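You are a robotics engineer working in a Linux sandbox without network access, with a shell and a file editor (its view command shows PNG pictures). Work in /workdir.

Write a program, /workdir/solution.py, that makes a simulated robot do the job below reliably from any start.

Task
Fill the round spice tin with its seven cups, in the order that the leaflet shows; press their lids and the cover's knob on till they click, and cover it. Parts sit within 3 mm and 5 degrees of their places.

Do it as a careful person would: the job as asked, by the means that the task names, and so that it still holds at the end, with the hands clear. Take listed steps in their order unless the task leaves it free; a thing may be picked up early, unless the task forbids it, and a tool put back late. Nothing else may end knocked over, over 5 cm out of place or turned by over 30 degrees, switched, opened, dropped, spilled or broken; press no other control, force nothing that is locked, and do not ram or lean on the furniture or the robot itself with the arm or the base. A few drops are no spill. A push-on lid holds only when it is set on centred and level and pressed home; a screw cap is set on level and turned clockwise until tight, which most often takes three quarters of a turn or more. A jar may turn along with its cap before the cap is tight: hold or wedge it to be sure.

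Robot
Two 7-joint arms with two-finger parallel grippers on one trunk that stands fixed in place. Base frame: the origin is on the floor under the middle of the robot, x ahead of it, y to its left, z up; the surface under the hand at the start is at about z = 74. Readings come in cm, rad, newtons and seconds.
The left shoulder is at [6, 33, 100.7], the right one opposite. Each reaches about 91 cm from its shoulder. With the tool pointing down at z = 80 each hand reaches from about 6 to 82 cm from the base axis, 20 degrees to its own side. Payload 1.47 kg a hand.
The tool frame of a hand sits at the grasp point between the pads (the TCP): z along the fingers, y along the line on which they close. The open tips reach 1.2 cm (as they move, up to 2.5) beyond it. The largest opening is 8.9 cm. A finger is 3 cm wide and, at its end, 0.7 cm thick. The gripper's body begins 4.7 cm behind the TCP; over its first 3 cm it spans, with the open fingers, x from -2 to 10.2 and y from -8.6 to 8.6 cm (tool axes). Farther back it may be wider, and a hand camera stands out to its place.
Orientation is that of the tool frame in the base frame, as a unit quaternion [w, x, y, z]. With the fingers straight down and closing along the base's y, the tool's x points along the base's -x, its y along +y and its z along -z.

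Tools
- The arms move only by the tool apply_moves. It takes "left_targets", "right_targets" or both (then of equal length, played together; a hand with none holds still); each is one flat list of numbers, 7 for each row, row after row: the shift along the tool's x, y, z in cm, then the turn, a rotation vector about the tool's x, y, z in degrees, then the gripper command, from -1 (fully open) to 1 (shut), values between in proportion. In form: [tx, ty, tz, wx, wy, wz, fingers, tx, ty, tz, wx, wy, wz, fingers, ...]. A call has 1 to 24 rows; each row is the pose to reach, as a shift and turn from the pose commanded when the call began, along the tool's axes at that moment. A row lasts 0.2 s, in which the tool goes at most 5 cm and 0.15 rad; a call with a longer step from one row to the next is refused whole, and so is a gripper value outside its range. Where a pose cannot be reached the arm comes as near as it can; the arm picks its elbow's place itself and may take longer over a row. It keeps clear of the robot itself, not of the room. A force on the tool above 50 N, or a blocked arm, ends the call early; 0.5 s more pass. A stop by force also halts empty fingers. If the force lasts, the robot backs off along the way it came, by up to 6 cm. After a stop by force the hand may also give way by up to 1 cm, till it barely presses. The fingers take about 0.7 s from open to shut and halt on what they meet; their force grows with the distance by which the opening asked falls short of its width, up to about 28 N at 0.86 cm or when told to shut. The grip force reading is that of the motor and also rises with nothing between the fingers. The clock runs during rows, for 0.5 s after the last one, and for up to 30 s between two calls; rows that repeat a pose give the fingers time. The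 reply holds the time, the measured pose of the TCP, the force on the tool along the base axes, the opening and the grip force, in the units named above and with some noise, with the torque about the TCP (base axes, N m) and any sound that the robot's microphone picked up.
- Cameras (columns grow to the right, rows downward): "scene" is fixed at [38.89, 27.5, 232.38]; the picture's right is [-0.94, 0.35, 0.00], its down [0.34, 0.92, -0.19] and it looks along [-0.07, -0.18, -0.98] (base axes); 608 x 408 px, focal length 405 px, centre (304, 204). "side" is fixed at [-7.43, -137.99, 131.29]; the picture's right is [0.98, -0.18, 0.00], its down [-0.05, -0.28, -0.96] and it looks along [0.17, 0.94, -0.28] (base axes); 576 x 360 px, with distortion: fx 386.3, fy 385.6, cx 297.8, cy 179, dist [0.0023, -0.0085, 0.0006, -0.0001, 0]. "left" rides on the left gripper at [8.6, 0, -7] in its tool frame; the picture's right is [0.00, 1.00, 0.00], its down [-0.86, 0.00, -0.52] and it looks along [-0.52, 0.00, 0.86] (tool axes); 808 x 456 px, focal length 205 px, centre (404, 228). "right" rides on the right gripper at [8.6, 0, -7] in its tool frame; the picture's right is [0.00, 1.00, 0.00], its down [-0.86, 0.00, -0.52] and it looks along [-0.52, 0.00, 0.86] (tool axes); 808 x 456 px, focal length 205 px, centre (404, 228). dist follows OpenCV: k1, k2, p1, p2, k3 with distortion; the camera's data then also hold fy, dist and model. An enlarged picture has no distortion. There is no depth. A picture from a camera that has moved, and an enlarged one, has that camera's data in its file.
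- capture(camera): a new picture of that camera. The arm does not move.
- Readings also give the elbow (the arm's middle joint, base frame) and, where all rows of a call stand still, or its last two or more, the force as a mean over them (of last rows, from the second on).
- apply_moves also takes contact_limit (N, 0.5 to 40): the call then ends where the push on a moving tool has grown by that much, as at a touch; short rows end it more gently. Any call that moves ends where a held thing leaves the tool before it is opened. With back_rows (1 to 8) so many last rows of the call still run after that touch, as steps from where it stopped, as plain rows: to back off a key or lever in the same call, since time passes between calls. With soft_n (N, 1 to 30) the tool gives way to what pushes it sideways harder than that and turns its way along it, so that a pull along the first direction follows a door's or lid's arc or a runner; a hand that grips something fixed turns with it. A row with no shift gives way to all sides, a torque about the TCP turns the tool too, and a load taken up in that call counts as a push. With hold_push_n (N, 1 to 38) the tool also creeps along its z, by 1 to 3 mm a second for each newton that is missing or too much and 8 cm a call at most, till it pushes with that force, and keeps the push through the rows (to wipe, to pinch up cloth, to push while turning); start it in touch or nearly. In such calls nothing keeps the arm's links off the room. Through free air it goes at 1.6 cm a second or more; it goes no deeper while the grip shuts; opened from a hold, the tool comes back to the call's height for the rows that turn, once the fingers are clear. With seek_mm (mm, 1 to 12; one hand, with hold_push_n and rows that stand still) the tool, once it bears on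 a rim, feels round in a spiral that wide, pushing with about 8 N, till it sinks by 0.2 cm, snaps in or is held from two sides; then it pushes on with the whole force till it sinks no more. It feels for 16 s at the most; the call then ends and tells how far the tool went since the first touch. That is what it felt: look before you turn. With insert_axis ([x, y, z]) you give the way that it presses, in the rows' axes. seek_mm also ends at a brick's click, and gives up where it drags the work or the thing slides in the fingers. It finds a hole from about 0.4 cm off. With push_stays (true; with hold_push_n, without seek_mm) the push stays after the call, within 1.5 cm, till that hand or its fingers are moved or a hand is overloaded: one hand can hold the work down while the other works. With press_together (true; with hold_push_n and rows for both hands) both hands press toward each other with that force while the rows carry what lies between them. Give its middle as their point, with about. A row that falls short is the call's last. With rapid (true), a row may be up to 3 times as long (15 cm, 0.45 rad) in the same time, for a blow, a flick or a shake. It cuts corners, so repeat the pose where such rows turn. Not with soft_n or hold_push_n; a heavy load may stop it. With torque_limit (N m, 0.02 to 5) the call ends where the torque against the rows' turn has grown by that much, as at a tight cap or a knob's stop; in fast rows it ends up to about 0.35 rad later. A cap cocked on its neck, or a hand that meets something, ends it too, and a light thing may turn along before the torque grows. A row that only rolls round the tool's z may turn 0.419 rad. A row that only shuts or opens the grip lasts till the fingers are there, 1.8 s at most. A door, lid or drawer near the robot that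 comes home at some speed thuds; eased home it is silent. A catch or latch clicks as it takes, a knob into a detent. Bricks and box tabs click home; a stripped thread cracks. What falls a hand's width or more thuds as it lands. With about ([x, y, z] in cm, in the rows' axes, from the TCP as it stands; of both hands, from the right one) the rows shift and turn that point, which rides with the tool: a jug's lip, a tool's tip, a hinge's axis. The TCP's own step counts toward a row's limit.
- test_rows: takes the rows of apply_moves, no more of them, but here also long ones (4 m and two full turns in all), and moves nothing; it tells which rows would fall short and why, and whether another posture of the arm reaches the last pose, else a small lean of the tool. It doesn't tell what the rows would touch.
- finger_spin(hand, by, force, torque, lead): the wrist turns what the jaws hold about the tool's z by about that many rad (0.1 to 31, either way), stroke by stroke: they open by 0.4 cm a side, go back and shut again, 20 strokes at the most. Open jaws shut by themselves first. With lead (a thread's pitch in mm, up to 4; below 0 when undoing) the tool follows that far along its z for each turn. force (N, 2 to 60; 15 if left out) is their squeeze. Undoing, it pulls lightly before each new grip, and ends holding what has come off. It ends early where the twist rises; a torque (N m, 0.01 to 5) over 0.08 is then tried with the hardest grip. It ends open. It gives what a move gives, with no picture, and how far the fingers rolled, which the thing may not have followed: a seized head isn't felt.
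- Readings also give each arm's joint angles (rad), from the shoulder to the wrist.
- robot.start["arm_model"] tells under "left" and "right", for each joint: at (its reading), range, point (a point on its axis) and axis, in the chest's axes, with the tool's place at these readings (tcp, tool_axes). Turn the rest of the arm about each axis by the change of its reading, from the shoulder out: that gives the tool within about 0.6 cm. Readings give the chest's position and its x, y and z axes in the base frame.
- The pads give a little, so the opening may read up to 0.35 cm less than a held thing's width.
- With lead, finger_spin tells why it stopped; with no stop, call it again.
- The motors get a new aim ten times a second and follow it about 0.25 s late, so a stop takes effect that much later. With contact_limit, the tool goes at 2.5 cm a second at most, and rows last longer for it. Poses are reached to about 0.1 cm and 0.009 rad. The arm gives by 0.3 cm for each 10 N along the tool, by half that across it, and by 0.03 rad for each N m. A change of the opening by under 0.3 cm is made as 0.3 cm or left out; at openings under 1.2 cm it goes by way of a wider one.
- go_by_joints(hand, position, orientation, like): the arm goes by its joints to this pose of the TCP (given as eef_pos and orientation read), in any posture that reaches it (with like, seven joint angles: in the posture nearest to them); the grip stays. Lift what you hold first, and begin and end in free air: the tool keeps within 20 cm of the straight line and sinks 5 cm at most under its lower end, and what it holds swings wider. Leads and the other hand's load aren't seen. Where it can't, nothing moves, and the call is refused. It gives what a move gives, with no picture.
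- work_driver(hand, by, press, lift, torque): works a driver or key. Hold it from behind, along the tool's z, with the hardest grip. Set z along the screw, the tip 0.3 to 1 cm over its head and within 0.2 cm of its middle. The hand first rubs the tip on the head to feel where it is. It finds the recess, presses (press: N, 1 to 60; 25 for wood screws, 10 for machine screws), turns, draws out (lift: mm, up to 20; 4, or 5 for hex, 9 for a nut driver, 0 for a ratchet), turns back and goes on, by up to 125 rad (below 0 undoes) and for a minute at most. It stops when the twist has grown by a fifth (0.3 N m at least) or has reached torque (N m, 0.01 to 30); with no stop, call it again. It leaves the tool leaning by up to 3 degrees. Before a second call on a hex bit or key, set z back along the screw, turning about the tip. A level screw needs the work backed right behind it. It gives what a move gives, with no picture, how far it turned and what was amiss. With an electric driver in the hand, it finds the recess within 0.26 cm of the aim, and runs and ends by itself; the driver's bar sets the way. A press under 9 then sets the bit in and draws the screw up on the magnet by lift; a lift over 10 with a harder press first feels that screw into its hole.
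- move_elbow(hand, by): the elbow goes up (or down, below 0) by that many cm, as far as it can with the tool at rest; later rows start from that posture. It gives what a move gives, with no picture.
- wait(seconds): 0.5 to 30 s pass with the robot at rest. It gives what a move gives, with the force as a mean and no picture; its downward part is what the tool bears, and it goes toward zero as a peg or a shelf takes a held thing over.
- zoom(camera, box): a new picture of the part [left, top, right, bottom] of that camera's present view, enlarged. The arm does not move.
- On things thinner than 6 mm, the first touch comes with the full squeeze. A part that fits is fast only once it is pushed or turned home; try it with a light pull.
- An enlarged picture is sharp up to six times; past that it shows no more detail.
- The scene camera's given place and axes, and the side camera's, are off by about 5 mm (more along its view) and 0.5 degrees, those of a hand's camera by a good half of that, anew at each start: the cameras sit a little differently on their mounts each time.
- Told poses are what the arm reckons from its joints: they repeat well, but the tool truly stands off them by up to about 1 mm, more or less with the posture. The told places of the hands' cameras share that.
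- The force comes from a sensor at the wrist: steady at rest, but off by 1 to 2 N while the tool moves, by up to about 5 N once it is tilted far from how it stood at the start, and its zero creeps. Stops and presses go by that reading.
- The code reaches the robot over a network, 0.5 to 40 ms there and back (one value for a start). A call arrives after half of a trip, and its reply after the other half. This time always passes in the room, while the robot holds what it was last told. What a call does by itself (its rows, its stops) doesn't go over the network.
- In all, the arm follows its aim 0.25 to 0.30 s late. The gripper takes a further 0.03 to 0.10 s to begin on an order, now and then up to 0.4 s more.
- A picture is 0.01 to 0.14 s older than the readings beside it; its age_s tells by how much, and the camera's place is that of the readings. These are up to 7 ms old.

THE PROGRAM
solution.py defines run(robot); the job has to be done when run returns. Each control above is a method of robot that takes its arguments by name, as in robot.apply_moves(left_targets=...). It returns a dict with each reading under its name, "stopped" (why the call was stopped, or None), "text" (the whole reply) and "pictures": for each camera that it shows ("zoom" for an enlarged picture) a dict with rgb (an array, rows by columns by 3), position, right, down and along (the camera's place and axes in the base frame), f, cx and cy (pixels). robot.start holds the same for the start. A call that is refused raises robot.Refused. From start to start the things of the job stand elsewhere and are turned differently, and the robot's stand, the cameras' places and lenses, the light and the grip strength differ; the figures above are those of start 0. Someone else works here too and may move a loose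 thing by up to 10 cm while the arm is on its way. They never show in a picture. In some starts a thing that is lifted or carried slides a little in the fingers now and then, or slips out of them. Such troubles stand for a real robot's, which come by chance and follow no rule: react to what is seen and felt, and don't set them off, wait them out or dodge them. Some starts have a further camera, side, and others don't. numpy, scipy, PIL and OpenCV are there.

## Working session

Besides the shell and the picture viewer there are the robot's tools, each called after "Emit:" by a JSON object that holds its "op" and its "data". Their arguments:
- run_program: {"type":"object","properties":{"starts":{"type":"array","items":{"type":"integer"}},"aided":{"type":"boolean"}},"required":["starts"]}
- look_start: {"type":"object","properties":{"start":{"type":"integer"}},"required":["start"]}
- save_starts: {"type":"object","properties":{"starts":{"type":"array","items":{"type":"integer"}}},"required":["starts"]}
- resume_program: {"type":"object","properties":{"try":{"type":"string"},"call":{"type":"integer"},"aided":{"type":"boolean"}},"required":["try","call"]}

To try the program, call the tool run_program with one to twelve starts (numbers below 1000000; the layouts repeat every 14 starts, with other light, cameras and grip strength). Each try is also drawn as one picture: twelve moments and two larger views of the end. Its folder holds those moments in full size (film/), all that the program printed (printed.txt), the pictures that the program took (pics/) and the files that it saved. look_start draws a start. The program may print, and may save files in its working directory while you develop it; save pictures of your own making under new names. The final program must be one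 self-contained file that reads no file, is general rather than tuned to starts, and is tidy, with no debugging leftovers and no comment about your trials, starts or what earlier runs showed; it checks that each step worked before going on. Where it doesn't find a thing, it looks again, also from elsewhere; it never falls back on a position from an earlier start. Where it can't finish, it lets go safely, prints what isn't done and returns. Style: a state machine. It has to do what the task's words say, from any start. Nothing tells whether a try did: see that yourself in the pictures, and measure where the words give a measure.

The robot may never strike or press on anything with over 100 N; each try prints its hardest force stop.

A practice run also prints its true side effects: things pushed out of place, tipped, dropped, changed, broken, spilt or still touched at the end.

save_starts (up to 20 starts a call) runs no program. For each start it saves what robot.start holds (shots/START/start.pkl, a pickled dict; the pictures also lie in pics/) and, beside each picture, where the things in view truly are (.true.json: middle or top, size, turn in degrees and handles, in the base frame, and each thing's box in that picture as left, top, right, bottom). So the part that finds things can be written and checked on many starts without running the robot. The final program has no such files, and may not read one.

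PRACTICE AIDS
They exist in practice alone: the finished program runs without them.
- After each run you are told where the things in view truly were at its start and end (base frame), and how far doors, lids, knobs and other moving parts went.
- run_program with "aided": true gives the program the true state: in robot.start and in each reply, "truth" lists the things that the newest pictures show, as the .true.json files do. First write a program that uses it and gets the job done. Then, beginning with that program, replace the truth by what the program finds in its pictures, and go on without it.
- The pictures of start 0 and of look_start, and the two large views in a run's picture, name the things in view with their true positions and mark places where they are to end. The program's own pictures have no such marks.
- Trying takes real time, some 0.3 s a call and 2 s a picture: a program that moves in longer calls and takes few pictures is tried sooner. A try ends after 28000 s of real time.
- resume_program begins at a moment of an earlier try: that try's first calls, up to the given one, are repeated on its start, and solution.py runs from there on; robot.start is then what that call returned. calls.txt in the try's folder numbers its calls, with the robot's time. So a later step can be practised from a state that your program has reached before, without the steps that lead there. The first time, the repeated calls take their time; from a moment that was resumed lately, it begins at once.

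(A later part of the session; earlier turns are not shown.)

```bash
cd /workdir && cat src/p4_view.py src/p5_scene.py
```

```text
# ---------------------------------------------------------------------------------------------
# Pictures

SPOKES = 72


def circle(centre, radius, count):
    """Points on level circles round a centre (x, y, z); the last two axes are (angle, xyz)."""
    spokes = at_height(unit(np.arange(count) * 360 / count), 0.0)
    return np.asarray(centre)[..., None, :] + np.asarray(radius)[..., None, None] * spokes


def level_grid(low, high, cell, z):
    x, y = np.meshgrid(np.arange(low[0], high[0], cell), np.arange(low[1], high[1], cell), indexing="ij")
    return at_height(np.stack([x, y], -1), z)


def likeness(tints, name):
    """How like the named tint these are: 0 to 1."""
    tint = np.array(TINTS[name])
    spread = np.r_[0.5, [0.055 + 0.12 * length(tint[1:])] * 2]
    return np.exp(-0.5 * (((tints - tint) / spread) ** 2).sum(-1) ** 2 / 2)


class Sighting(namedtuple("Sighting", "kind name pixel score view")):
    """A thing on the table as one picture shows it."""

    @property
    def xy(self):
        return self.view.cast(self.pixel, TABLE + RINGS[self.kind].height)[:2]


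class View:
    """A hand camera's picture. Its place takes in what is known of the error of the camera's mount."""

    def __init__(self, picture, arm):
        self.arm = arm
        self.told_place = np.array(picture["position"])
        self.told_axes = Rotation.from_matrix(np.c_[picture["right"], picture["down"], picture["along"]]).as_matrix()
        self.focal, self.centre = picture["f"], np.array([picture["cx"], picture["cy"]]) - 0.5
        self.colour = np.log(cv2.GaussianBlur(np.float32(picture["rgb"]), (0, 0), 0.7) + 8)
        self.size = np.array(self.colour.shape[1::-1])
        red, green, blue = cv2.split(self.colour)
        chroma = cv2.GaussianBlur(cv2.merge([red - green, blue - green]), (0, 0), 1.3)
        self.tints = np.dstack([self.colour.mean(2), chroma])
        self.fingers = np.zeros(self.size[::-1], np.uint8)
        for side in (1, -1):
            corners = self.project(arm.pos + finger_points(arm.width) * [1, side, 1] @ arm.rot.T)
            cv2.fillConvexPoly(self.fingers, cv2.convexHull(np.int32(corners)), 255)

    def frame(self):
        """The camera's place, axes and focal length."""
        shift, turn, scale = np.split(self.arm.mount_error, [3, 6])
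        axes = self.told_axes @ cv2.Rodrigues(turn)[0]
        return self.told_place + self.told_axes @ shift, axes, self.focal * (1 + scale[0])

    def project(self, points):
        place, axes, focal = self.frame()
        local = (points - place) @ axes
        return self.centre + focal * local[..., :2] / np.maximum(local[..., 2:], 0.01)

    def cast(self, pixels, z):
        """Where the rays of these pixels meet the level z."""
        place, axes, focal = self.frame()
        rays = at_height((pixels - self.centre) / focal, 1.0) @ axes.T
        return place + rays * ((z - place[2]) / np.minimum(rays[..., 2], -0.01))[..., None]

    def shows(self, points, margin=3):
        pixels = self.project(points)
        return ((pixels > margin) & (pixels < self.size - margin)).all(-1)

    def slant(self, point):
        """How far from straight down the camera looks at a point, as a slope."""
        return length((point - self.told_place)[:2]) / (self.told_place - point)[2]

    def sample(self, points, image):
        """The image's values at a two-dimensional array of points."""
        pixels = np.clip(self.project(points), -10, 2000).astype(np.float32)
        return cv2.remap(image, pixels, None, cv2.INTER_LINEAR, borderMode=cv2.BORDER_REPLICATE)

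    def tint(self, centre, radii):
        """The tints, against the table's, on circles round a point: (radius, angle, tint)."""
        return self.sample(circle(centre, np.array(radii), 36), self.tints) - self.arm.table_tint

    def round_spots(self, ring, low, high):
        """The points between two corners round which the picture's edges run in a circle like this ring."""
        cell = 0.15 if ring.radius < 5 else 0.3
        z = TABLE + ring.height
        corners = self.cast(self.size * [[0, 0], [0, 1], [1, 0], [1, 1]], z)[:, :2]
        low = np.maximum(low, corners.min(0)) - ring.radius
        high = np.minimum(high, corners.max(0)) + ring.radius
        if (high - low).min() < 2 * ring.radius:
            return []
        grid = level_grid(low, high, cell, z)
        colour = self.sample(grid, self.colour)
        dx, dy = (cv2.Sobel(colour, cv2.CV_32F, *order, scale=1 / 8) for order in ((0, 1), (1, 0)))
        xx, yy, xy = (cv2.GaussianBlur(t.mean(2), (0, 0), 0.8) for t in (dx * dx, dy * dy, dx * dy))
        weight = np.float32(self.shows(grid)) / (xx + yy + 0.035 ** 2)
        span = np.arange(-int(ring.radius / cell) - 3, int(ring.radius / cell) + 4)
        spokes = span[:, None] + 1j * span
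        band = np.exp(-0.5 * ((abs(spokes) - ring.radius / cell) / 0.8) ** 2)
        kernel = band / band.sum() * np.exp(2j * np.angle(spokes))
        roundness = (cv2.filter2D((xx - yy) * weight, -1, np.float32(kernel.real))
                     + cv2.filter2D(2 * xy * weight, -1, np.float32(kernel.imag)))
        return grid[(roundness > 0.35) & (roundness == cv2.dilate(roundness, np.ones((9, 9))))]

    def edge_directions(self):
        """The picture's edges, as the cosine and sine of twice their direction."""
        dx, dy = (cv2.Sobel(self.colour, cv2.CV_32F, *order, scale=1 / 8) for order in ((1, 0), (0, 1)))
        xx, yy, xy = (t.mean(2) for t in (dx * dx, dy * dy, dx * dy))
        return cv2.merge([yy - xx, -2 * xy]) / (xx + yy + 0.05 ** 2)[..., None]

    def clear(self, points):
        """Whether each of an array of points is in the picture and not behind a finger."""
        return self.shows(points) & (self.sample(points, self.fingers) == 0)

    def bared(self, foot, ring, rings):
        """For each spoke of one of a thing's rings, whether no higher ring hides it."""
        pixels = self.project(circle(foot + ring.height * UP, ring.radius, SPOKES))
        return np.all([(length((self.cast(pixels, foot[2] + height) - foot)[:, :2]) > radius) | (height <= ring.height)
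                       for radius, height, _ in rings], 0)

    def edge(self, foot, ring, band, rings):
        """The pixels of the strongest edge within a band round one of a thing's rings, spoke by spoke."""
        centre = foot + ring.height * UP
        step = length(centre - self.told_place) / self.focal / 3
        points = circle(centre, ring.radius + np.arange(-band, band, step), SPOKES)
        slope = gaussian_filter1d(self.sample(points, self.colour), 2.5, axis=0, order=1, mode="nearest")
        strength = ring.contrast * slope.mean(2) if ring.contrast else length(slope) / 1.7
        best = strength.argmax(0), np.arange(SPOKES)
        good = (best[0] > 1) & (best[0] < len(points) - 2) & (strength[best] > 0.008)
        return self.project(points[best][good & self.clear(points).all(0) & self.bared(foot, ring, rings)])

    def outline(self, feet, rings, reach=0.2):
        """For each of some places close together, how well a thing's rings there would follow the picture's edges."""
        feet, score = np.atleast_2d(feet), 0.0
        for ring in rings:
            points = circle(feet[:, None] + ring.height * UP, ring.radius + np.array([-reach, 0, reach]), SPOKES)
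            colours = self.sample(points.reshape(-1, SPOKES, 3), self.colour)
            inner, on, outer = colours.reshape(points.shape).swapaxes(0, 1)
            if ring.contrast:
                across = np.maximum(0, 1.7 * ring.contrast * (outer - inner).mean(-1))
            else:
                across = np.maximum(length(outer - on), length(on - inner))
            along = length(on - np.roll(on, 2, 1))
            seen = self.clear(points[:, 1]) & self.bared(feet.mean(0), ring, rings)
            score += (across / (across + along + 0.15) * seen).mean(1)
        return score

    def search(self, feet, rings, likelihoods=1.0):
        """Of many places, the one where a thing's outline best suits the picture."""
        feet = feet.reshape(-1, 3)
        return feet[(likelihoods * self.outline(feet, rings, 0.1)).argmax()]

    def fit(self, foot, rings, bands, spread=(2, 2, 0.001, 0.15), swell=0.0):
        """Refine where a thing is from the edges of its outline. Its swell is by what share it looks too large;
        the spread tells how far x, y, z and swell may be off. Returns foot, swell and the share of a ring found."""
        eye, start = self.frame()[0], np.r_[foot, swell]
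        guess, share = start, 0.0
        for band in bands:
            sized = [ring._replace(radius=ring.radius * (1 + guess[3])) for ring in rings]
            edges = [self.edge(guess[:3], ring, band, sized) for ring in sized]
            if sum(map(len, edges)) < 12:
                return start[:3], swell, 0.0
            slopes = (self.cast(np.vstack(edges), eye[2] - 1) - eye)[:, :2]
            radii, heights, _ = np.repeat(rings, [len(edge) for edge in edges], 0).T

            def gaps(values):
                points = eye[:2] + slopes * (eye[2] - values[2] - heights)[:, None]
                return length(points - values[:2]) - radii * (1 + values[3])

            guess = least_squares(lambda v: np.r_[0.4 * np.arcsinh(gaps(v) * 6 / band), (v - start) / spread],
                                  guess, xtol=1e-6).x
            share = (abs(gaps(guess)) < 0.1).sum() / SPOKES
        return guess[:3], guess[3], share

    def appraise(self, kind, centre):
        """What a round spot shows, if it is of this kind, and how much it looks the part: 0 to 1."""
        if kind == "cup":
            inside, outside = self.tint(centre, [0.5, 1.0, 1.4, 1.8]), self.tint(centre, [2.8, 3.0])
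            scores = {name: likeness(inside, name).mean() - likeness(outside, name).mean() for name in SPICES}
            return max(scores.items(), key=lambda item: item[1])
        if kind == "lid":
            window, ring, outside = (likeness(self.tint(centre, r), "white") for r in ([1.5], [2.15], [3.4]))
            return kind, ring.mean() - 0.35 * window.mean() - 0.7 * outside.mean()
        if kind == "knob":
            inside, outside = self.tint(centre, [0.2, 0.6, 1.0]), self.tint(centre, [2.0])
            return kind, likeness(inside, "black").mean() * min(1, 1.6 * likeness(outside, "table").mean())
        inside = self.tint(centre, np.linspace(2, 8, 25))
        steel = ((inside[..., 0] > -0.1) & (abs(inside[..., 1] - 0.07) < 0.15)).mean()
        plain = np.exp(-(np.abs(np.diff(inside[..., 0], axis=0)).mean() / 0.03) ** 2)
        return kind, steel * plain if kind == "cover" else min(1, 2 * steel) * (1 - plain)

    def sightings(self, kinds, low=WORK_AREA[0], high=WORK_AREA[1]):
        """The things of these kinds that the picture shows on the table."""
        found = []
        for kind in kinds:
            ring = RINGS[kind]
            for spot in self.round_spots(ring, low, high):
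                if self.appraise(kind, spot)[1] > 0.2:
                    foot, swell, share = self.fit(at_height(spot, TABLE), [ring], (0.45, 0.2))
                    centre = foot + ring.height * UP
                    name, score = self.appraise(kind, centre)
                    score *= min(1, share / 0.55) * np.exp(-(swell * ring.radius / 0.3) ** 2)
                    if score > 0.25:
                        found.append(Sighting(kind, name, self.project(centre), score, self))
        return found


# ---------------------------------------------------------------------------------------------
# What is on the table

def table_tint(views):
    """The tint of the table, which fills most of the work area, in one camera's pictures."""
    grid = level_grid([32, -40], [80, 40], 0.5, TABLE)
    return np.median(np.vstack([view.sample(grid, view.tints)[view.shows(grid)] for view in views]), 0)


def group(sightings, tolerance):
    """Sightings grouped by the thing that they show, the best of each group first."""
    groups = []
    for sighting in sorted(sightings, key=lambda s: -s.score):
        for members in groups:
            if members[0].name == sighting.name and length(middle(members) - sighting.xy) < tolerance:
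                if all(s.view is not sighting.view for s in members):
                    members.append(sighting)
                break
        else:
            groups.append([sighting])
    return groups


def certainty(sightings):
    """How sure a group of sightings is: 0 to 3."""
    return sum(s.score for s in sightings[:3])


def middle(sightings):
    return np.average([s.xy for s in sightings], axis=0, weights=[s.score for s in sightings])


def identify(sightings, wanted, tolerance):
    """The surest groups of sightings that fit a list of names, with no two things in one place.
    The large things go first, so what lies in the tin is not taken to be on the table."""
    chosen, wanted = [], list(wanted)
    for members in sorted(group(sightings, tolerance), key=lambda g: (RINGS[g[0].kind].radius < 5, -certainty(g))):
        place, radius = middle(members), RINGS[members[0].kind].radius
        apart = all(length(place - middle(other)) > radius + RINGS[other[0].kind].radius for other in chosen)
        if certainty(members) > 1 and apart and members[0].name in wanted:
            wanted.remove(members[0].name)
            chosen.append(members)
    return chosen


def calibrate(arms, groups):
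    """Find the errors of the cameras' mounts that make the sightings of each thing agree."""

    def misfit(errors):
        for arm, error in zip(arms, errors.reshape(len(arms), -1)):
            arm.mount_error = error * MOUNT_SPREAD
        misses = [errors]
        for members in groups:
            places, weights = np.array([s.xy for s in members]), np.array([s.score for s in members])
            misses.append(np.ravel((places - np.average(places, 0, weights)) * weights[:, None] / 0.05))
        return np.concatenate(misses)

    misfit(least_squares(misfit, np.zeros(len(MOUNT_SPREAD) * len(arms)), loss="soft_l1").x)


def extent(kind, cosine):
    """How far a thing reaches from its middle, in a direction that has this cosine with its axis."""
    sine = np.sqrt(np.maximum(1 - cosine ** 2, 0))
    return np.max([radius * sine + end * cosine for radius, *ends in PROFILES[kind] for end in ends], 0)


@dataclass(eq=False)
class Thing:
    kind: str
    name: str
    foot: np.ndarray        # straight under its middle, at the height of its lowest point
    base: object = None     # what it has been set on or in
    seated: bool = False    # whether it is known to sit right there
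    fast: bool = False      # whether it has clicked there
    axis: object = None     # where its top points, if it has fallen and is not known to be upright
    yaw: float = 0.0        # how it is turned, if that shows
    swell: float = 0.0      # by what share it last looked too large

    @property
    def xy(self):
        return self.foot[:2]

    @property
    def fallen(self):
        return self.axis is not None

    @property
    def astray(self):
        """Whether it is neither standing on the table nor where it was set."""
        return self.fallen or self.foot[2] > TABLE and not self.base

    @property
    def body(self):
        if not self.fallen:
            return BODIES[self.kind]
        radius = extent(self.kind, np.linspace(-1, 1, 21) * length(self.axis[:2])).max()
        return [(radius, extent(self.kind, self.axis[2]) + extent(self.kind, -self.axis[2]))]

    @property
    def top(self):
        return self.foot + self.body[-1][1] * UP

    @property
    def done(self):
        return self.kind == "tin" or self.fast or self.seated and not FITS[self.kind].click

    def lines(self):
        """Points on the circles that make up its outline."""
        rings = [*OUTLINES[self.kind], *BODIES[self.kind], (BODIES[self.kind][0][0], 0)]
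        points = np.array([circle(height * UP, radius, 36) for radius, height, *_ in rings])
        if self.fallen:
            angles = [bearing(self.axis), np.degrees(np.arccos(self.axis[2]))]
            turn = Rotation.from_euler("ZY", angles, degrees=True).as_matrix()
            points = (points - extent(self.kind, -1) * UP) @ turn.T + extent(self.kind, -self.axis[2]) * UP
        return self.foot + points

    def note_click(self):
        self.seated, self.fast, self.foot = True, True, self.foot - FITS[self.kind].click * UP


class Scene:
    """The things of the job, and a height map of everything else."""

    CELL = 0.4
    LEVELS = np.array([0, 1.5, 3, 4.5, 6, 7.5, 9, 10.5, 12, 14, 17])

    def __init__(self, things, views, earlier=None):
        self.things = things
        self.tin, self.cover = self.named("tin"), self.named("cover")
        grid = level_grid(*WORK_AREA, self.CELL, TABLE)
        shown, clear = np.zeros((2, len(self.LEVELS), *grid.shape[:2]))
        for view in views:
            mask = self.open_table(view)
            for level, height in enumerate(self.LEVELS):
                points = grid + height * UP
                inside = view.shows(points)
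                shown[level] += inside
                clear[level] += inside & (view.sample(points, mask) > 200)
        free = clear > 0
        bare = cv2.morphologyEx(np.uint8(clear[0] > 0.3 * shown[0]), cv2.MORPH_CLOSE, np.ones((3, 3)))
        self.bare = self.CELL * cv2.distanceTransform(bare, cv2.DIST_L2, 5)
        self.ever_bare = np.pad(self.bare[1:-1, 1:-1] > 1, 1) | (earlier.ever_bare if earlier else False)
        before_table = np.cumsum(self.bare > 2, 0) == 0
        free[0] = (bare > 0) | before_table & (grid[..., 0] < 38) & (abs(grid[..., 1]) < 42)
        self.room = np.array([self.CELL * cv2.distanceTransform(np.uint8(layer), cv2.DIST_L2, 5) - self.CELL
                              for layer in np.logical_or.accumulate(free)])

    def named(self, name):
        return next(thing for thing in self.things if thing.name == name)

    def carried_by(self, base):
        return [thing for thing in self.things if thing.base is base]

    def open_table(self, view):
        """A mask of the picture: where it shows bare table or a thing of the job."""
        tints = cv2.GaussianBlur(view.tints, (0, 0), 1.2) - view.arm.table_tint
        table = (length(tints[..., 1:]) < 0.06) & (tints[..., 0] < 0.5) & (tints[..., 0] > -1.1)
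        mask = cv2.morphologyEx(np.uint8(table) * 255, cv2.MORPH_OPEN, np.ones((5, 5)))
        for thing in self.things:
            radius, top = thing.body[0][0] + 0.8, max(RINGS[thing.kind].height, thing.body[0][1])
            outline = circle(thing.foot + np.outer([0, top], UP), radius, 24).reshape(-1, 3)
            if view.shows(outline, -60).any():
                cv2.fillConvexPoly(mask, cv2.convexHull(np.int32(np.clip(view.project(outline), -5000, 5000))), 255)
        return mask

    def cells(self, points):
        index = np.int32((points[..., :2] - WORK_AREA[0]) / self.CELL + 0.5)
        return tuple(np.moveaxis(np.clip(index, 0, np.array(self.bare.shape) - 1), -1, 0))

    def clearance(self, points, radii, ignore=()):
        """For each set of balls (the last axis but one), the gap to the nearest obstacle."""
        z = points[..., 2] - radii
        level = np.maximum(np.searchsorted(self.LEVELS, z - TABLE - 0.3) - 1, 0)
        gap = self.room[(level, *self.cells(points))] - radii
        for thing in self.things:
            if thing in ignore:
                continue
            out, over = length(points[..., :2] - thing.xy), points[..., 2] - thing.foot[2]
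            faces = [(out - radius, over - top) for radius, top in thing.body]
            if thing.kind == "tin":
                faces.append((abs(out - RINGS["tin"].radius + 0.1) - 0.1, over - RINGS["tin"].height))
            for beside, above in faces:
                apart = np.hypot(np.maximum(beside, 0), np.maximum(above, 0)) + np.minimum(np.maximum(beside, above), 0)
                gap = np.minimum(gap, apart - radii)
        return gap.min(-1)

    def well(self, spice, xy=None, yaw=None):
        xy, yaw = self.tin.xy if xy is None else xy, self.tin.yaw if yaw is None else yaw
        return xy if LEAFLET[spice] is None else xy + WELL_PITCH * unit(yaw + LEAFLET[spice])

    def seat(self, thing, base):
        """Where a thing's foot is when it is on its base."""
        return np.r_[self.well(thing.name) if thing.kind == "cup" else base.xy, base.foot[2] + FITS[thing.kind].rest]

    def shift(self, thing, xy):
        """Note a thing's new place; what it carries goes with it."""
        thing.foot = at_height(xy, thing.foot[2])
        for part in self.carried_by(thing):
            self.shift(part, self.seat(part, thing))

    def tin_circles(self, xy, yaw):
        """For each spice, the circle that shows on top of its place, as (foot, ring), if the tin stands so."""
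        for spice in LEAFLET:
            cup = self.named(spice)
            top = (self.carried_by(cup) or [cup])[0] if cup.base else self.tin
            yield at_height(self.well(spice, xy, yaw), top.foot[2]), RINGS[top.kind] if cup.base else WELL

    def measure_tin(self, view):
        """Find the tin's place and turn from its rim and its wells. Returns whether the picture bore them out."""
        rim, _, share = view.fit(self.tin.foot, OUTLINES["tin"], (0.8, 0.3))
        if share < 0.3:
            return False
        yaws = self.tin.yaw + np.arange(-30, 30, 1.5)
        yaw = yaws[sum(view.outline(feet, [ring]) for feet, ring in self.tin_circles(rim[:2], yaws)).argmax()]
        for band in (0.35, 0.25):
            edges = [view.cast(view.edge(foot, ring, band, [ring]), foot[2] + ring.height)
                     for foot, ring in self.tin_circles(rim[:2], yaw)]

            def gaps(values):
                pairs = zip(edges, self.tin_circles(rim[:2], values[0]))
                return np.hstack([length((edge - foot)[:, :2]) - ring.radius for edge, (foot, ring) in pairs] + [0])

            yaw = least_squares(gaps, [yaw], loss="cauchy", f_scale=0.1).x[0]
        if (abs(gaps([yaw])) < 0.15).sum() < 80:
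            return False
        self.tin.yaw = yaw
        self.shift(self.tin, rim)
        return True

    def measure(self, thing, view):
        """Measure a thing anew in a picture from close by. Returns how far that is from where it was thought
        to be. A picture that only grazes the thing bears it out, but does not place it."""
        before = thing.xy
        if thing is self.tin:
            found = self.measure_tin(view)
        else:
            rings = OUTLINES[thing.kind]
            foot = view.search(level_grid(before - 0.96, before + 1, 0.08, thing.foot[2]), rings)
            foot, thing.swell, share = view.fit(foot, rings, (0.22, 0.15))
            found = share > 0.25 and abs(thing.swell) < 0.02 + 0.2 / rings[0].radius
            if found and view.slant(thing.top) < 2:
                self.shift(thing, foot)
        if not found:
            raise Trouble(f"the {thing.name} is not to be seen where it was")
        return length(thing.xy - before)

    def confirm(self, thing, view):
        """Make sure from a picture that a thing sits where it was put."""
        self.measure(thing, view)
        if thing.base and length(thing.xy - self.seat(thing, thing.base)[:2]) > 0.45:
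            raise Trouble(f"the {thing.name} is not in its place")
        thing.seated = thing.base is not None
```

```bash
cd /workdir && cat src/p5z_finder.py src/p6_plan.py
```

```text
class Finder:
    """Looks for a thing that may have fallen, in any attitude, by its colour and its contour in the pictures
    of a survey. A pose is the thing's middle and its axis."""

    def __init__(self, scene, thing, views, missing):
        self.scene, self.thing, self.views = scene, thing, views
        self.unknown = [other for other in scene.things if other in missing or other.base in missing]
        known = [line for other in scene.things if other not in self.unknown for line in other.lines()]
        known += [circle(foot + ring.height * UP, ring.radius, 36)
                  for foot, ring in scene.tin_circles(scene.tin.xy, scene.tin.yaw)]
        self.edges = [self.strange_edges(view, known) for view in views]
        self.colours = [np.float32(self.own_colour(view.tints - view.arm.table_tint)) for view in views]
        # Points of the contour, with x toward the camera and z along the axis: each with its tangent,
        # and with the end from which alone it can be seen, if any.
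        contour = []
        for radius, low, high in PROFILES[thing.kind]:
            contour += [(radius * x, radius * y, z, -y, x, 0, end * (x < 0))
                        for end, z in ((-1, low), (1, high)) for x, y in unit(np.arange(15, 360, 30))]
            contour += [(0, y, z, 0, 0, 1, 0) for y in (-radius, radius) for z in np.arange(low + 0.4, high, 0.8)]
        self.points, self.tangents, self.ends = np.split(np.float32(contour).T, [3, 6])

    def strange_edges(self, view, known):
        """A picture's edges within the free part of the table. Those along known lines count for little."""
        behind = view.cast(np.indices(view.size).T, TABLE)
        lines = [np.int32(np.clip(view.project(line), -5000, 5000).round()) for line in known if view.shows(line).any()]
        weight = cv2.polylines(np.ones(view.size[::-1], np.float32), lines, True, 0.3, 5)
        return view.edge_directions() * (weight * self.scene.ever_bare[self.scene.cells(behind)])[..., None]

    def own_colour(self, tints):
        if self.thing.kind == "cup":
            return 1 - likeness(tints, "table")
        return likeness(tints, "white" if self.thing.kind == "lid" else "black")

    def mean(self, poses, images, measure):
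        """For each pose, the mean of a measure over the pictures that show it. Few pictures count for less."""
        total, count = np.zeros(len(poses)), np.full(len(poses), 2.0)
        for view, image in zip(self.views, images):
            shown = np.flatnonzero(view.shows(poses[:, :3], 10))
            for batch in np.split(shown, range(4000, len(shown), 4000)) if len(shown) else ():
                total[batch] += measure(view, image, poses[batch])
                count[batch] += 1
        return total / count

    def colour_match(self, middles):
        """How well the colour at each of these points suits the thing: 0 to 1, and 0 where something else is."""
        scene, least = self.scene, 1.2 if self.thing.kind == "cup" else 0.0
        free = scene.clearance(middles[:, None], np.zeros(1), [*self.unknown, scene.tin]) > least
        match = self.mean(middles, self.colours, lambda view, image, points: view.sample(points[None], image)[0])
        return np.minimum(match / 0.4, 1) * (free & scene.ever_bare[scene.cells(middles)])

    def contour_match(self, view, edges, poses):
        """How well the contour follows one picture's edges in each pose: -1 to 1."""
        eye, axes, focal = view.frame()
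        middle, axis = (poses[:, :3] - eye) @ axes, poses[:, 3:] @ axes
        side = np.cross(middle, axis) + 1e-6
        side /= length(side)[:, None]
        frames = np.float32([np.cross(side, axis), side, axis]).T
        points, tangents = frames @ self.points + np.float32(middle.T[..., None]), frames @ self.tangents
        slopes = points[:2] / points[2]
        dx, dy = tangents[:2] - slopes * tangents[2]
        found = cv2.remap(edges, *np.float32(focal * slopes + view.centre[:, None, None]), cv2.INTER_LINEAR)
        match = (found[..., 0] * (dx * dx - dy * dy) + found[..., 1] * 2 * dx * dy) / (dx * dx + dy * dy + 0.05)
        return np.average(match, 1, (middle * axis).sum(1)[:, None] * self.ends <= 0)

    def spice_match(self, view, tints, poses):
        """Above zero if one picture shows a cup's own spice at its top, below zero if it shows steel there,
        which is bright or mirrors the table."""
        tops, own = poses[:, :3] + extent("cup", 1) * poses[:, 3:], np.array(SPICES[self.thing.name])
        rays, seen = view.told_place - tops, view.sample(tops[:, None], tints) - view.arm.table_tint
        palette = [own, own * [1, 0.65, 0.65], TINTS["table"], TINTS["white"], *SPICES.values()]
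        votes = np.r_[1, 1, -1, -1, np.zeros(len(SPICES))][length((seen - palette) * [0.1, 1, 1]).argmin(1)]
        return votes * np.maximum((rays * poses[:, 3:]).sum(1) / length(rays) - 0.2, 0)

    def supported(self, poses):
        """Whether the thing could rest so: on the table, on another thing, or in the tin."""
        xy, height = poses[..., :2], poses[..., 2] - TABLE
        lowest, support = height - extent(self.thing.kind, -poses[..., 5]), 0.0
        for other in self.scene.things:
            if other is not self.thing:
                below = length(xy - other.xy) < other.body[0][0] + 1
                support = np.maximum(support, below * (other.top[2] - TABLE))
        in_tin = length(xy - self.scene.tin.xy) < RINGS["tin"].radius
        return np.where(in_tin, (height > 2.2) & (lowest > 0.2), (lowest > -0.4) & (lowest < support + 0.5))

    def scores(self, poses, blur):
        edges = [cv2.GaussianBlur(image, (0, 0), blur) for image in self.edges]
        scores, some = np.zeros(poses.shape[:-1]), self.supported(poses)
        scores[some] = self.mean(poses[some], edges, self.contour_match) * self.colour_match(poses[some][:, :3])
        if self.thing.kind == "cup":
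            scores[some] *= 1 + self.mean(poses[some], [view.tints for view in self.views], self.spice_match)
        return scores

    def best_pose(self):
        """The best score and its pose. For each of many axes the best points of a grid are taken, and then
        bettered by ever smaller steps."""
        middles = np.vstack([level_grid(*WORK_AREA, 0.6, TABLE + z).reshape(-1, 3) for z in np.arange(0.6, 11, 0.6)])
        middles = middles[self.colour_match(middles) > 0.85]
        if not len(middles):
            return 0.0, None
        rises, chance = np.linspace(1, -1, 90), np.random.default_rng(0)
        axes = at_height(np.sqrt(1 - rises ** 2)[:, None] * unit(137.5 * np.arange(90)), rises)
        poses = np.concatenate(np.broadcast_arrays(middles[:, None], axes), 2)
        poses = poses[np.argsort(-self.scores(poses, 2.5), 0)[:4], np.arange(len(axes))].reshape(-1, 6)
        for step in np.geomspace(0.3, 0.03, 12):
            trials = poses[:, None] + step * chance.normal(size=(len(poses), 30, 6)) * [1, 1, 1, 0.5, 0.5, 0.5]
            trials[:, 0], trials[:, 1] = poses, poses * [1, 1, 1, -1, -1, -1]
            trials[..., 3:] /= length(trials[..., 3:])[..., None]
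            scores = self.scores(trials, max(1, 8 * step))
            poses = trials[np.arange(len(poses)), scores.argmax(1)]
        return scores.max(), poses[scores.max(1).argmax()]


def find_astray(scene, missing, views):
    """Note where and how these things lie. The surest find goes first, so that no other thing is taken for it.
    A cup in a well is half hidden, so its tilt is less sure."""
    while missing:
        finds = [(*Finder(scene, thing, views, missing).best_pose(), thing) for thing in missing]
        score, pose, thing = max(finds, key=lambda find: find[0])
        if score < 0.1:
            raise Trouble(f"cannot find the {thing.name}")
        missing.remove(thing)
        kind, centre, axis = thing.kind, pose[:3], pose[3:]
        foot = centre - extent(kind, -axis[2]) * UP
        on_table = foot[2] < TABLE + 0.5 and length(foot[:2] - scene.tin.xy) > RINGS["tin"].radius
        if np.degrees(np.arccos(axis[2])) < (18 if kind == "cup" and not on_table else 9):
            foot, axis = centre + extent(kind, 1) * (axis - UP) - extent(kind, -1) * UP, None
        thing.foot, thing.axis = at_height(foot, TABLE) if on_table else foot, axis


# ---------------------------------------------------------------------------------------------
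# Planning: which arm takes a thing, at what attitude, and along which way

LEANS = np.array([-32, -25, -18, -12, -6, 0, 6, 12, 18, 25, 32, 40, 48, 55])
ROLLS = np.arange(-140, 141, 7)
FOLDED = 2.6    # the elbow's angle beyond which the wrist comes close to the trunk
DETOURS = ((7, 0), (0, 8), (14, 3), (7, 12), (22, 12))    # how far to draw in toward the shoulder, and to rise

# The arm, its two poses, how it holds the thing, and the spot of the table if the thing only goes there.
Transfer = namedtuple("Transfer", "arm pick place hold spot")


def finger_tip(opening):
    """How far the finger tips reach beyond the TCP; they swing on links."""
    return np.sqrt(5.5 ** 2 - (opening / 2 - 0.89) ** 2) - 3.0


def finger_points(opening):
    """Points on one finger, in the tool's frame."""
    half, tip = opening / 2, finger_tip(opening)
    pad = [(x, half + y, tip - z) for x in (-1.5, -0.75, 0, 0.75, 1.5) for y in (0, 0.7) for z in np.arange(0, 4, 0.65)]
    rib = [(x, half + 1.3, tip - z) for x in (-0.75, 0, 0.75) for z in np.arange(0.8, 4, 0.65)]
    return np.array(pad + rib)


def gripper_balls(opening):
    """The gripper as balls in the tool's frame: rows of (x, y, z, radius)."""
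    half, tip = opening / 2, finger_tip(opening)
    knuckle = [(0, half + y, tip - z, r) for y, z, r in ((1.0, 4.8, 1.5), (2.1, 6.3, 1.9), (3.2, 7.8, 2.1))]
    body = [(0, 3, -7.2, 2.7), (-1, 2, -10.5, 4.2)]
    half_hand = np.vstack([np.pad(finger_points(opening), ((0, 0), (0, 1))), knuckle, body])
    camera_and_wrist = [(8.6, 0, -7, 2.1), (5.5, 0, -7, 1.8), (0, 0, -16, 5.5), (0, 0, -23, 6)]
    return np.vstack([half_hand, half_hand * [1, -1, 1, 1], camera_and_wrist])


def load_balls(thing, grip, lean):
    """The underside of a held thing as balls in the tool's frame; grip is where its foot is in that frame."""
    points = circle(np.zeros(3), thing.body[0][0] * np.array([0.6, 1]), 24).reshape(-1, 3)
    return np.c_[grip + points @ attitude(0, lean), np.zeros(len(points))]


def grasp_poses(hold, foot, yaw, lean):
    """The poses in which the gripper holds a thing whose foot is at this point."""
    yaw, lean = np.broadcast_arrays(np.atleast_1d(yaw), lean)
    slope = np.maximum(np.sin(np.radians(abs(lean))), 1e-6)
    height = np.clip(hold.floor + 1.5 * slope, hold.low, hold.high)
    along_tip = np.sign(lean) * np.minimum(0, (height - hold.floor) / slope - 1.5)
    rot = attitude(yaw, lean)
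    pos = foot + height[:, None] * UP - along_tip[:, None] * rot[..., 0] - finger_tip(hold.width) * rot[..., 2]
    return np.c_[pos, yaw, lean]


def lean_pairs(turn):
    """The indices of the leans, for pick and place, that differ by about this turn."""
    return np.argwhere(abs(LEANS - LEANS[:, None] - turn) <= max(0.2 * abs(turn), 3.5))


def raised(poses, foot):
    """The poses straight above these, at the height at which things are carried."""
    return poses + np.r_[0, 0, CARRY_HEIGHT - foot[2], 0, 0]


def lookout(poses, foot):
    """The raised poses, shifted so that the camera sees past the fingers to what is below."""
    poses = raised(poses, foot)
    poses[..., :2] -= (2 + 0.11 * poses[..., 4:]) * unit(poses[..., 3])
    return poses


class Planner:
    def __init__(self, arms):
        self.arms, self.scene = arms, None

    def other(self, arm):
        return next(other for other in self.arms if other is not arm)

    def clearance(self, arm, poses, joints, balls, ignore=()):
        """For each pose, the gap between the arm and the nearest obstacle or the resting arm."""
        points = poses[:, None, :3] + balls[:, :3] @ attitude(poses[:, 3], poses[:, 4]).transpose(0, 2, 1)
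        _, _, places, axes = arm.forward(joints)
        points = np.concatenate([points, places[:, [5]] + np.array([[-5], [5]]) * axes[:, [5]]], 1)
        radii = np.r_[balls[:, 3], 4.5, 4.5]
        gap = (length(points[..., :2] - self.other(arm).rest_pose[:2]) - radii).min(1) - 13
        return np.minimum(gap, self.scene.clearance(points, radii, ignore)) if self.scene else gap

    def stances(self, arm, thing, foot, hold, yaw=None):
        """For each lean, the best pose in which an arm holds a thing at a place, and its merit (-inf for none)."""
        rolls = ROLLS if yaw is None else [wrap(yaw - arm.heading(foot))]
        lean, roll = (grid.ravel() for grid in np.meshgrid(LEANS, rolls, indexing="ij"))
        poses = grasp_poses(hold, foot, arm.heading(foot) + roll, lean)
        merit = np.full(len(poses), -np.inf)
        tried = np.flatnonzero((arm.reach(poses) < 92) & (abs(roll * lean) < np.where(lean < 0, 4200, 2800)))
        balls, ignore = gripper_balls(hold.width + hold.room), [thing, *self.scene.carried_by(thing)]
        for stage, least in ((poses, 0.15), (lookout(poses, foot), 0.6), (raised(poses, foot), 0.6)):
            if len(tried):
                joints, reached = arm.solve(stage[tried])
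                gap = self.clearance(arm, stage[tried], joints, balls, ignore)
                if stage is poses:
                    merit[tried] = 2 * np.sqrt(np.clip(gap, 0, 1.5)) - 0.002 * abs(roll[tried])
                merit[tried] -= np.maximum([0.9, 0.5] - joints[:, [3, 5]], 0) @ [0.5, 0.8]
                merit[tried] -= 2 * np.maximum(joints[:, 3] - FOLDED, 0)
                good = reached & (gap > least)
                merit[tried[~good]], tried = -np.inf, tried[good]
        best = merit.reshape(len(LEANS), -1).argmax(1) + len(rolls) * np.arange(len(LEANS))
        return poses[best], merit[best] - 0.015 * abs(LEANS) - 0.2 * (LEANS < 0)

    def press_stance(self, thing):
        """The arm and the pose for pressing on a thing's top with shut fingers."""
        options = [(arm, *self.stances(arm, thing, thing.top, HOLDS["top"])) for arm in self.arms]
        arm, poses, merit = max(options, key=lambda option: (option[2] - 0.03 * abs(LEANS)).max())
        if not np.isfinite(merit).any():
            raise Trouble(f"no clear way to press the {thing.name}")
        return arm, poses[(merit - 0.03 * abs(LEANS)).argmax()]

    def upright_ways(self, thing):
        """The ways to take a thing that stands: each a hold, the arms' stances, and no turn."""
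        for hold in (HOLDS[thing.kind], HOLDS[thing.kind]._replace(room=LEAST_ROOM)):
            yield hold, {arm: self.stances(arm, thing, thing.foot, hold) for arm in self.arms}, 0

    def fallen_ways(self, thing):
        """The ways to take a fallen thing, the best first. The turn is a change of the hand's lean that stands the
        thing up, or does part of that; with none, the thing only goes where there is more room."""
        (radius, low, high), axis, ways = PROFILES[thing.kind][0], thing.axis, []
        height = extent(thing.kind, -axis[2]) + (high - low) / 4 * axis[2] ** 2
        for yaw, room, depth in product(bearing(axis) + np.arange(0, 360, 15), (2.0, 0.8), (0.8, 0.2)):
            along, skew, tips = axis[:2] @ unit(yaw), abs(axis[:2] @ unit(yaw + 90)), max(height - depth, 0.3)
            hold = Hold(2 * radius * np.hypot(along, axis[2]) + (high - low) * skew, room, 0.3, tips, tips + 0.2)
            picks = {arm: self.stances(arm, thing, thing.foot, hold, yaw) for arm in self.arms}
            for turn in (np.clip(bearing(np.array([axis[2], along])), -100, 100), 0):
                ease = max(merit[lean_pairs(turn)[:, 0]].max() for _, merit in picks.values())
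                merit = ease + 0.8 * room + 2 * depth - 6 * min(skew, 1.6 - skew) + 4 * unit(turn) @ [axis[2], along]
                if np.isfinite(merit):
                    ways.append((merit, hold, picks, turn))
        return [way[1:] for way in sorted(ways, key=lambda way: -way[0])]

    def transfer(self, thing, goal):
        """How to take a thing to its goal. If no arm can do that in one go, or if the thing does not stand on
        the table, how to take it to a free spot of the table."""
        tight = HOLDS[thing.kind]._replace(room=LEAST_ROOM)
        places = {arm: self.stances(arm, thing, goal, tight) for arm in self.arms}
        for hold, picks, turn in self.fallen_ways(thing) if thing.fallen else self.upright_ways(thing):
            pair = None if thing.base or thing.astray else self.best_pair(thing, hold, goal, picks, places, turn)
            if pair:
                return Transfer(*pair, hold, None)
            for spot in self.spots(thing, hold, picks, places, turn)[:12]:
                stops = {arm: self.stances(arm, thing, spot, hold) for arm in self.arms}
                pair = self.best_pair(thing, hold, spot, picks, stops, turn)
                if pair:
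                    return Transfer(*pair, hold, spot)
        raise Trouble(f"no clear way to move the {thing.name}")

    def best_pair(self, thing, hold, goal, picks, places, turn):
        """The best pick and place by one arm whose leans differ by about this turn."""
        options = [(picks[arm][1][i] + places[arm][1][j] - 0.06 * abs(LEANS[j] - LEANS[i] - turn),
                    arm, picks[arm][0][i], places[arm][0][j]) for arm in picks for i, j in lean_pairs(turn)]
        for merit, arm, pick, place in sorted(options, key=lambda option: -option[0]):
            ends = raised(pick, thing.foot), lookout(place, goal)
            grip = (thing.foot - pick[:3]) @ attitude(*pick[3:])
            if np.isfinite(merit) and self.route(arm, *ends, hold.width, thing, grip) is not None:
                return arm, pick, place
        return None

    def spots(self, thing, hold, picks, places, turn):
        """Free spots of the table for a thing, the best first, given the stances in which each arm can bring
        it and take it on."""
        spots = level_grid([30, -40], [84, 60], 2.5, TABLE).reshape(-1, 3)
        room = np.minimum(self.scene.bare[self.scene.cells(spots)] - 2,
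                          self.scene.clearance(spots[:, None] + 0.5 * UP, np.zeros(1), [thing])) - thing.body[0][0]
        spots, room = spots[room > 1.2], room[room > 1.2]
        brought, taken = np.zeros((2, len(spots)), bool)
        for arm in self.arms:
            arrivals = [LEANS[j] for i, j in lean_pairs(turn) if np.isfinite(picks[arm][1][i])]
            for lean, brings, takes in zip(LEANS, np.isin(LEANS, arrivals), np.isfinite(places[arm][1])):
                if brings or takes and 0 <= lean < 20:
                    poses = grasp_poses(hold, spots, arm.heading(spots) - 0.4 * arm.side * lean, lean)
                    joints, reached = arm.solve(raised(poses, spots[0]))
                    reached &= (joints[:, 3] < FOLDED) & (arm.reach(spots) > 34) & (arm.side * spots[:, 1] > -12)
                    brought, taken = brought | reached & brings, taken | reached & takes
        stretch = np.max([arm.reach(spots) for arm in self.arms], 0)
        merit = 100 * taken + 5 * np.minimum(room, 4) - 0.5 * np.maximum(stretch, 55) - 0.1 * length(spots - thing.foot)
        if thing.fallen:
            merit += 2 * np.minimum(length(spots - self.scene.tin.foot), 26)
            brought &= (length(spots - thing.foot) > 6) | (turn != 0)
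        return spots[brought][np.argsort(-merit[brought])]

    def route(self, arm, start, goal, opening, held=None, grip=None):
        """Close-set poses from a start to a goal, clear of everything, or None. A cup is kept upright."""
        ends = np.array([start, goal], float)
        balls, ignore = gripper_balls(opening), []
        if held:
            balls, ignore = np.vstack([balls, load_balls(held, grip, start[4])]), [held, *self.scene.carried_by(held)]
        ways, cramped = [[]], []
        for share in (1,) if held and held.kind in ("cup", "cover") else (1, 0.5, 0):
            for back, up in DETOURS:
                vias = ends * [1, 1, 1, 1, share] + np.c_[-back * unit(arm.heading(ends)), [[up, 0, 0]] * 2]
                ways += [vias[:1], vias[1:], vias]
            ways.append([[*arm.open_air, 0, share * start[4]]])
        for vias in ways:
            poses = arm.sweep([ends[0], *vias, ends[1]])
            joints, reached = arm.solve(poses)
            if reached[1:].all() and (abs(np.diff(joints, axis=0)) < 0.9).all():
                gap = self.clearance(arm, poses, joints, balls, ignore)
                if gap.min() > min(1.2, gap[0], gap[-1]) - 0.1:
                    if joints[:, 3].max() < max(FOLDED, *joints[[0, -1], 3]) + 0.15:
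                        return poses
                    cramped.append(poses)
        return cramped[0] if cramped else None
```

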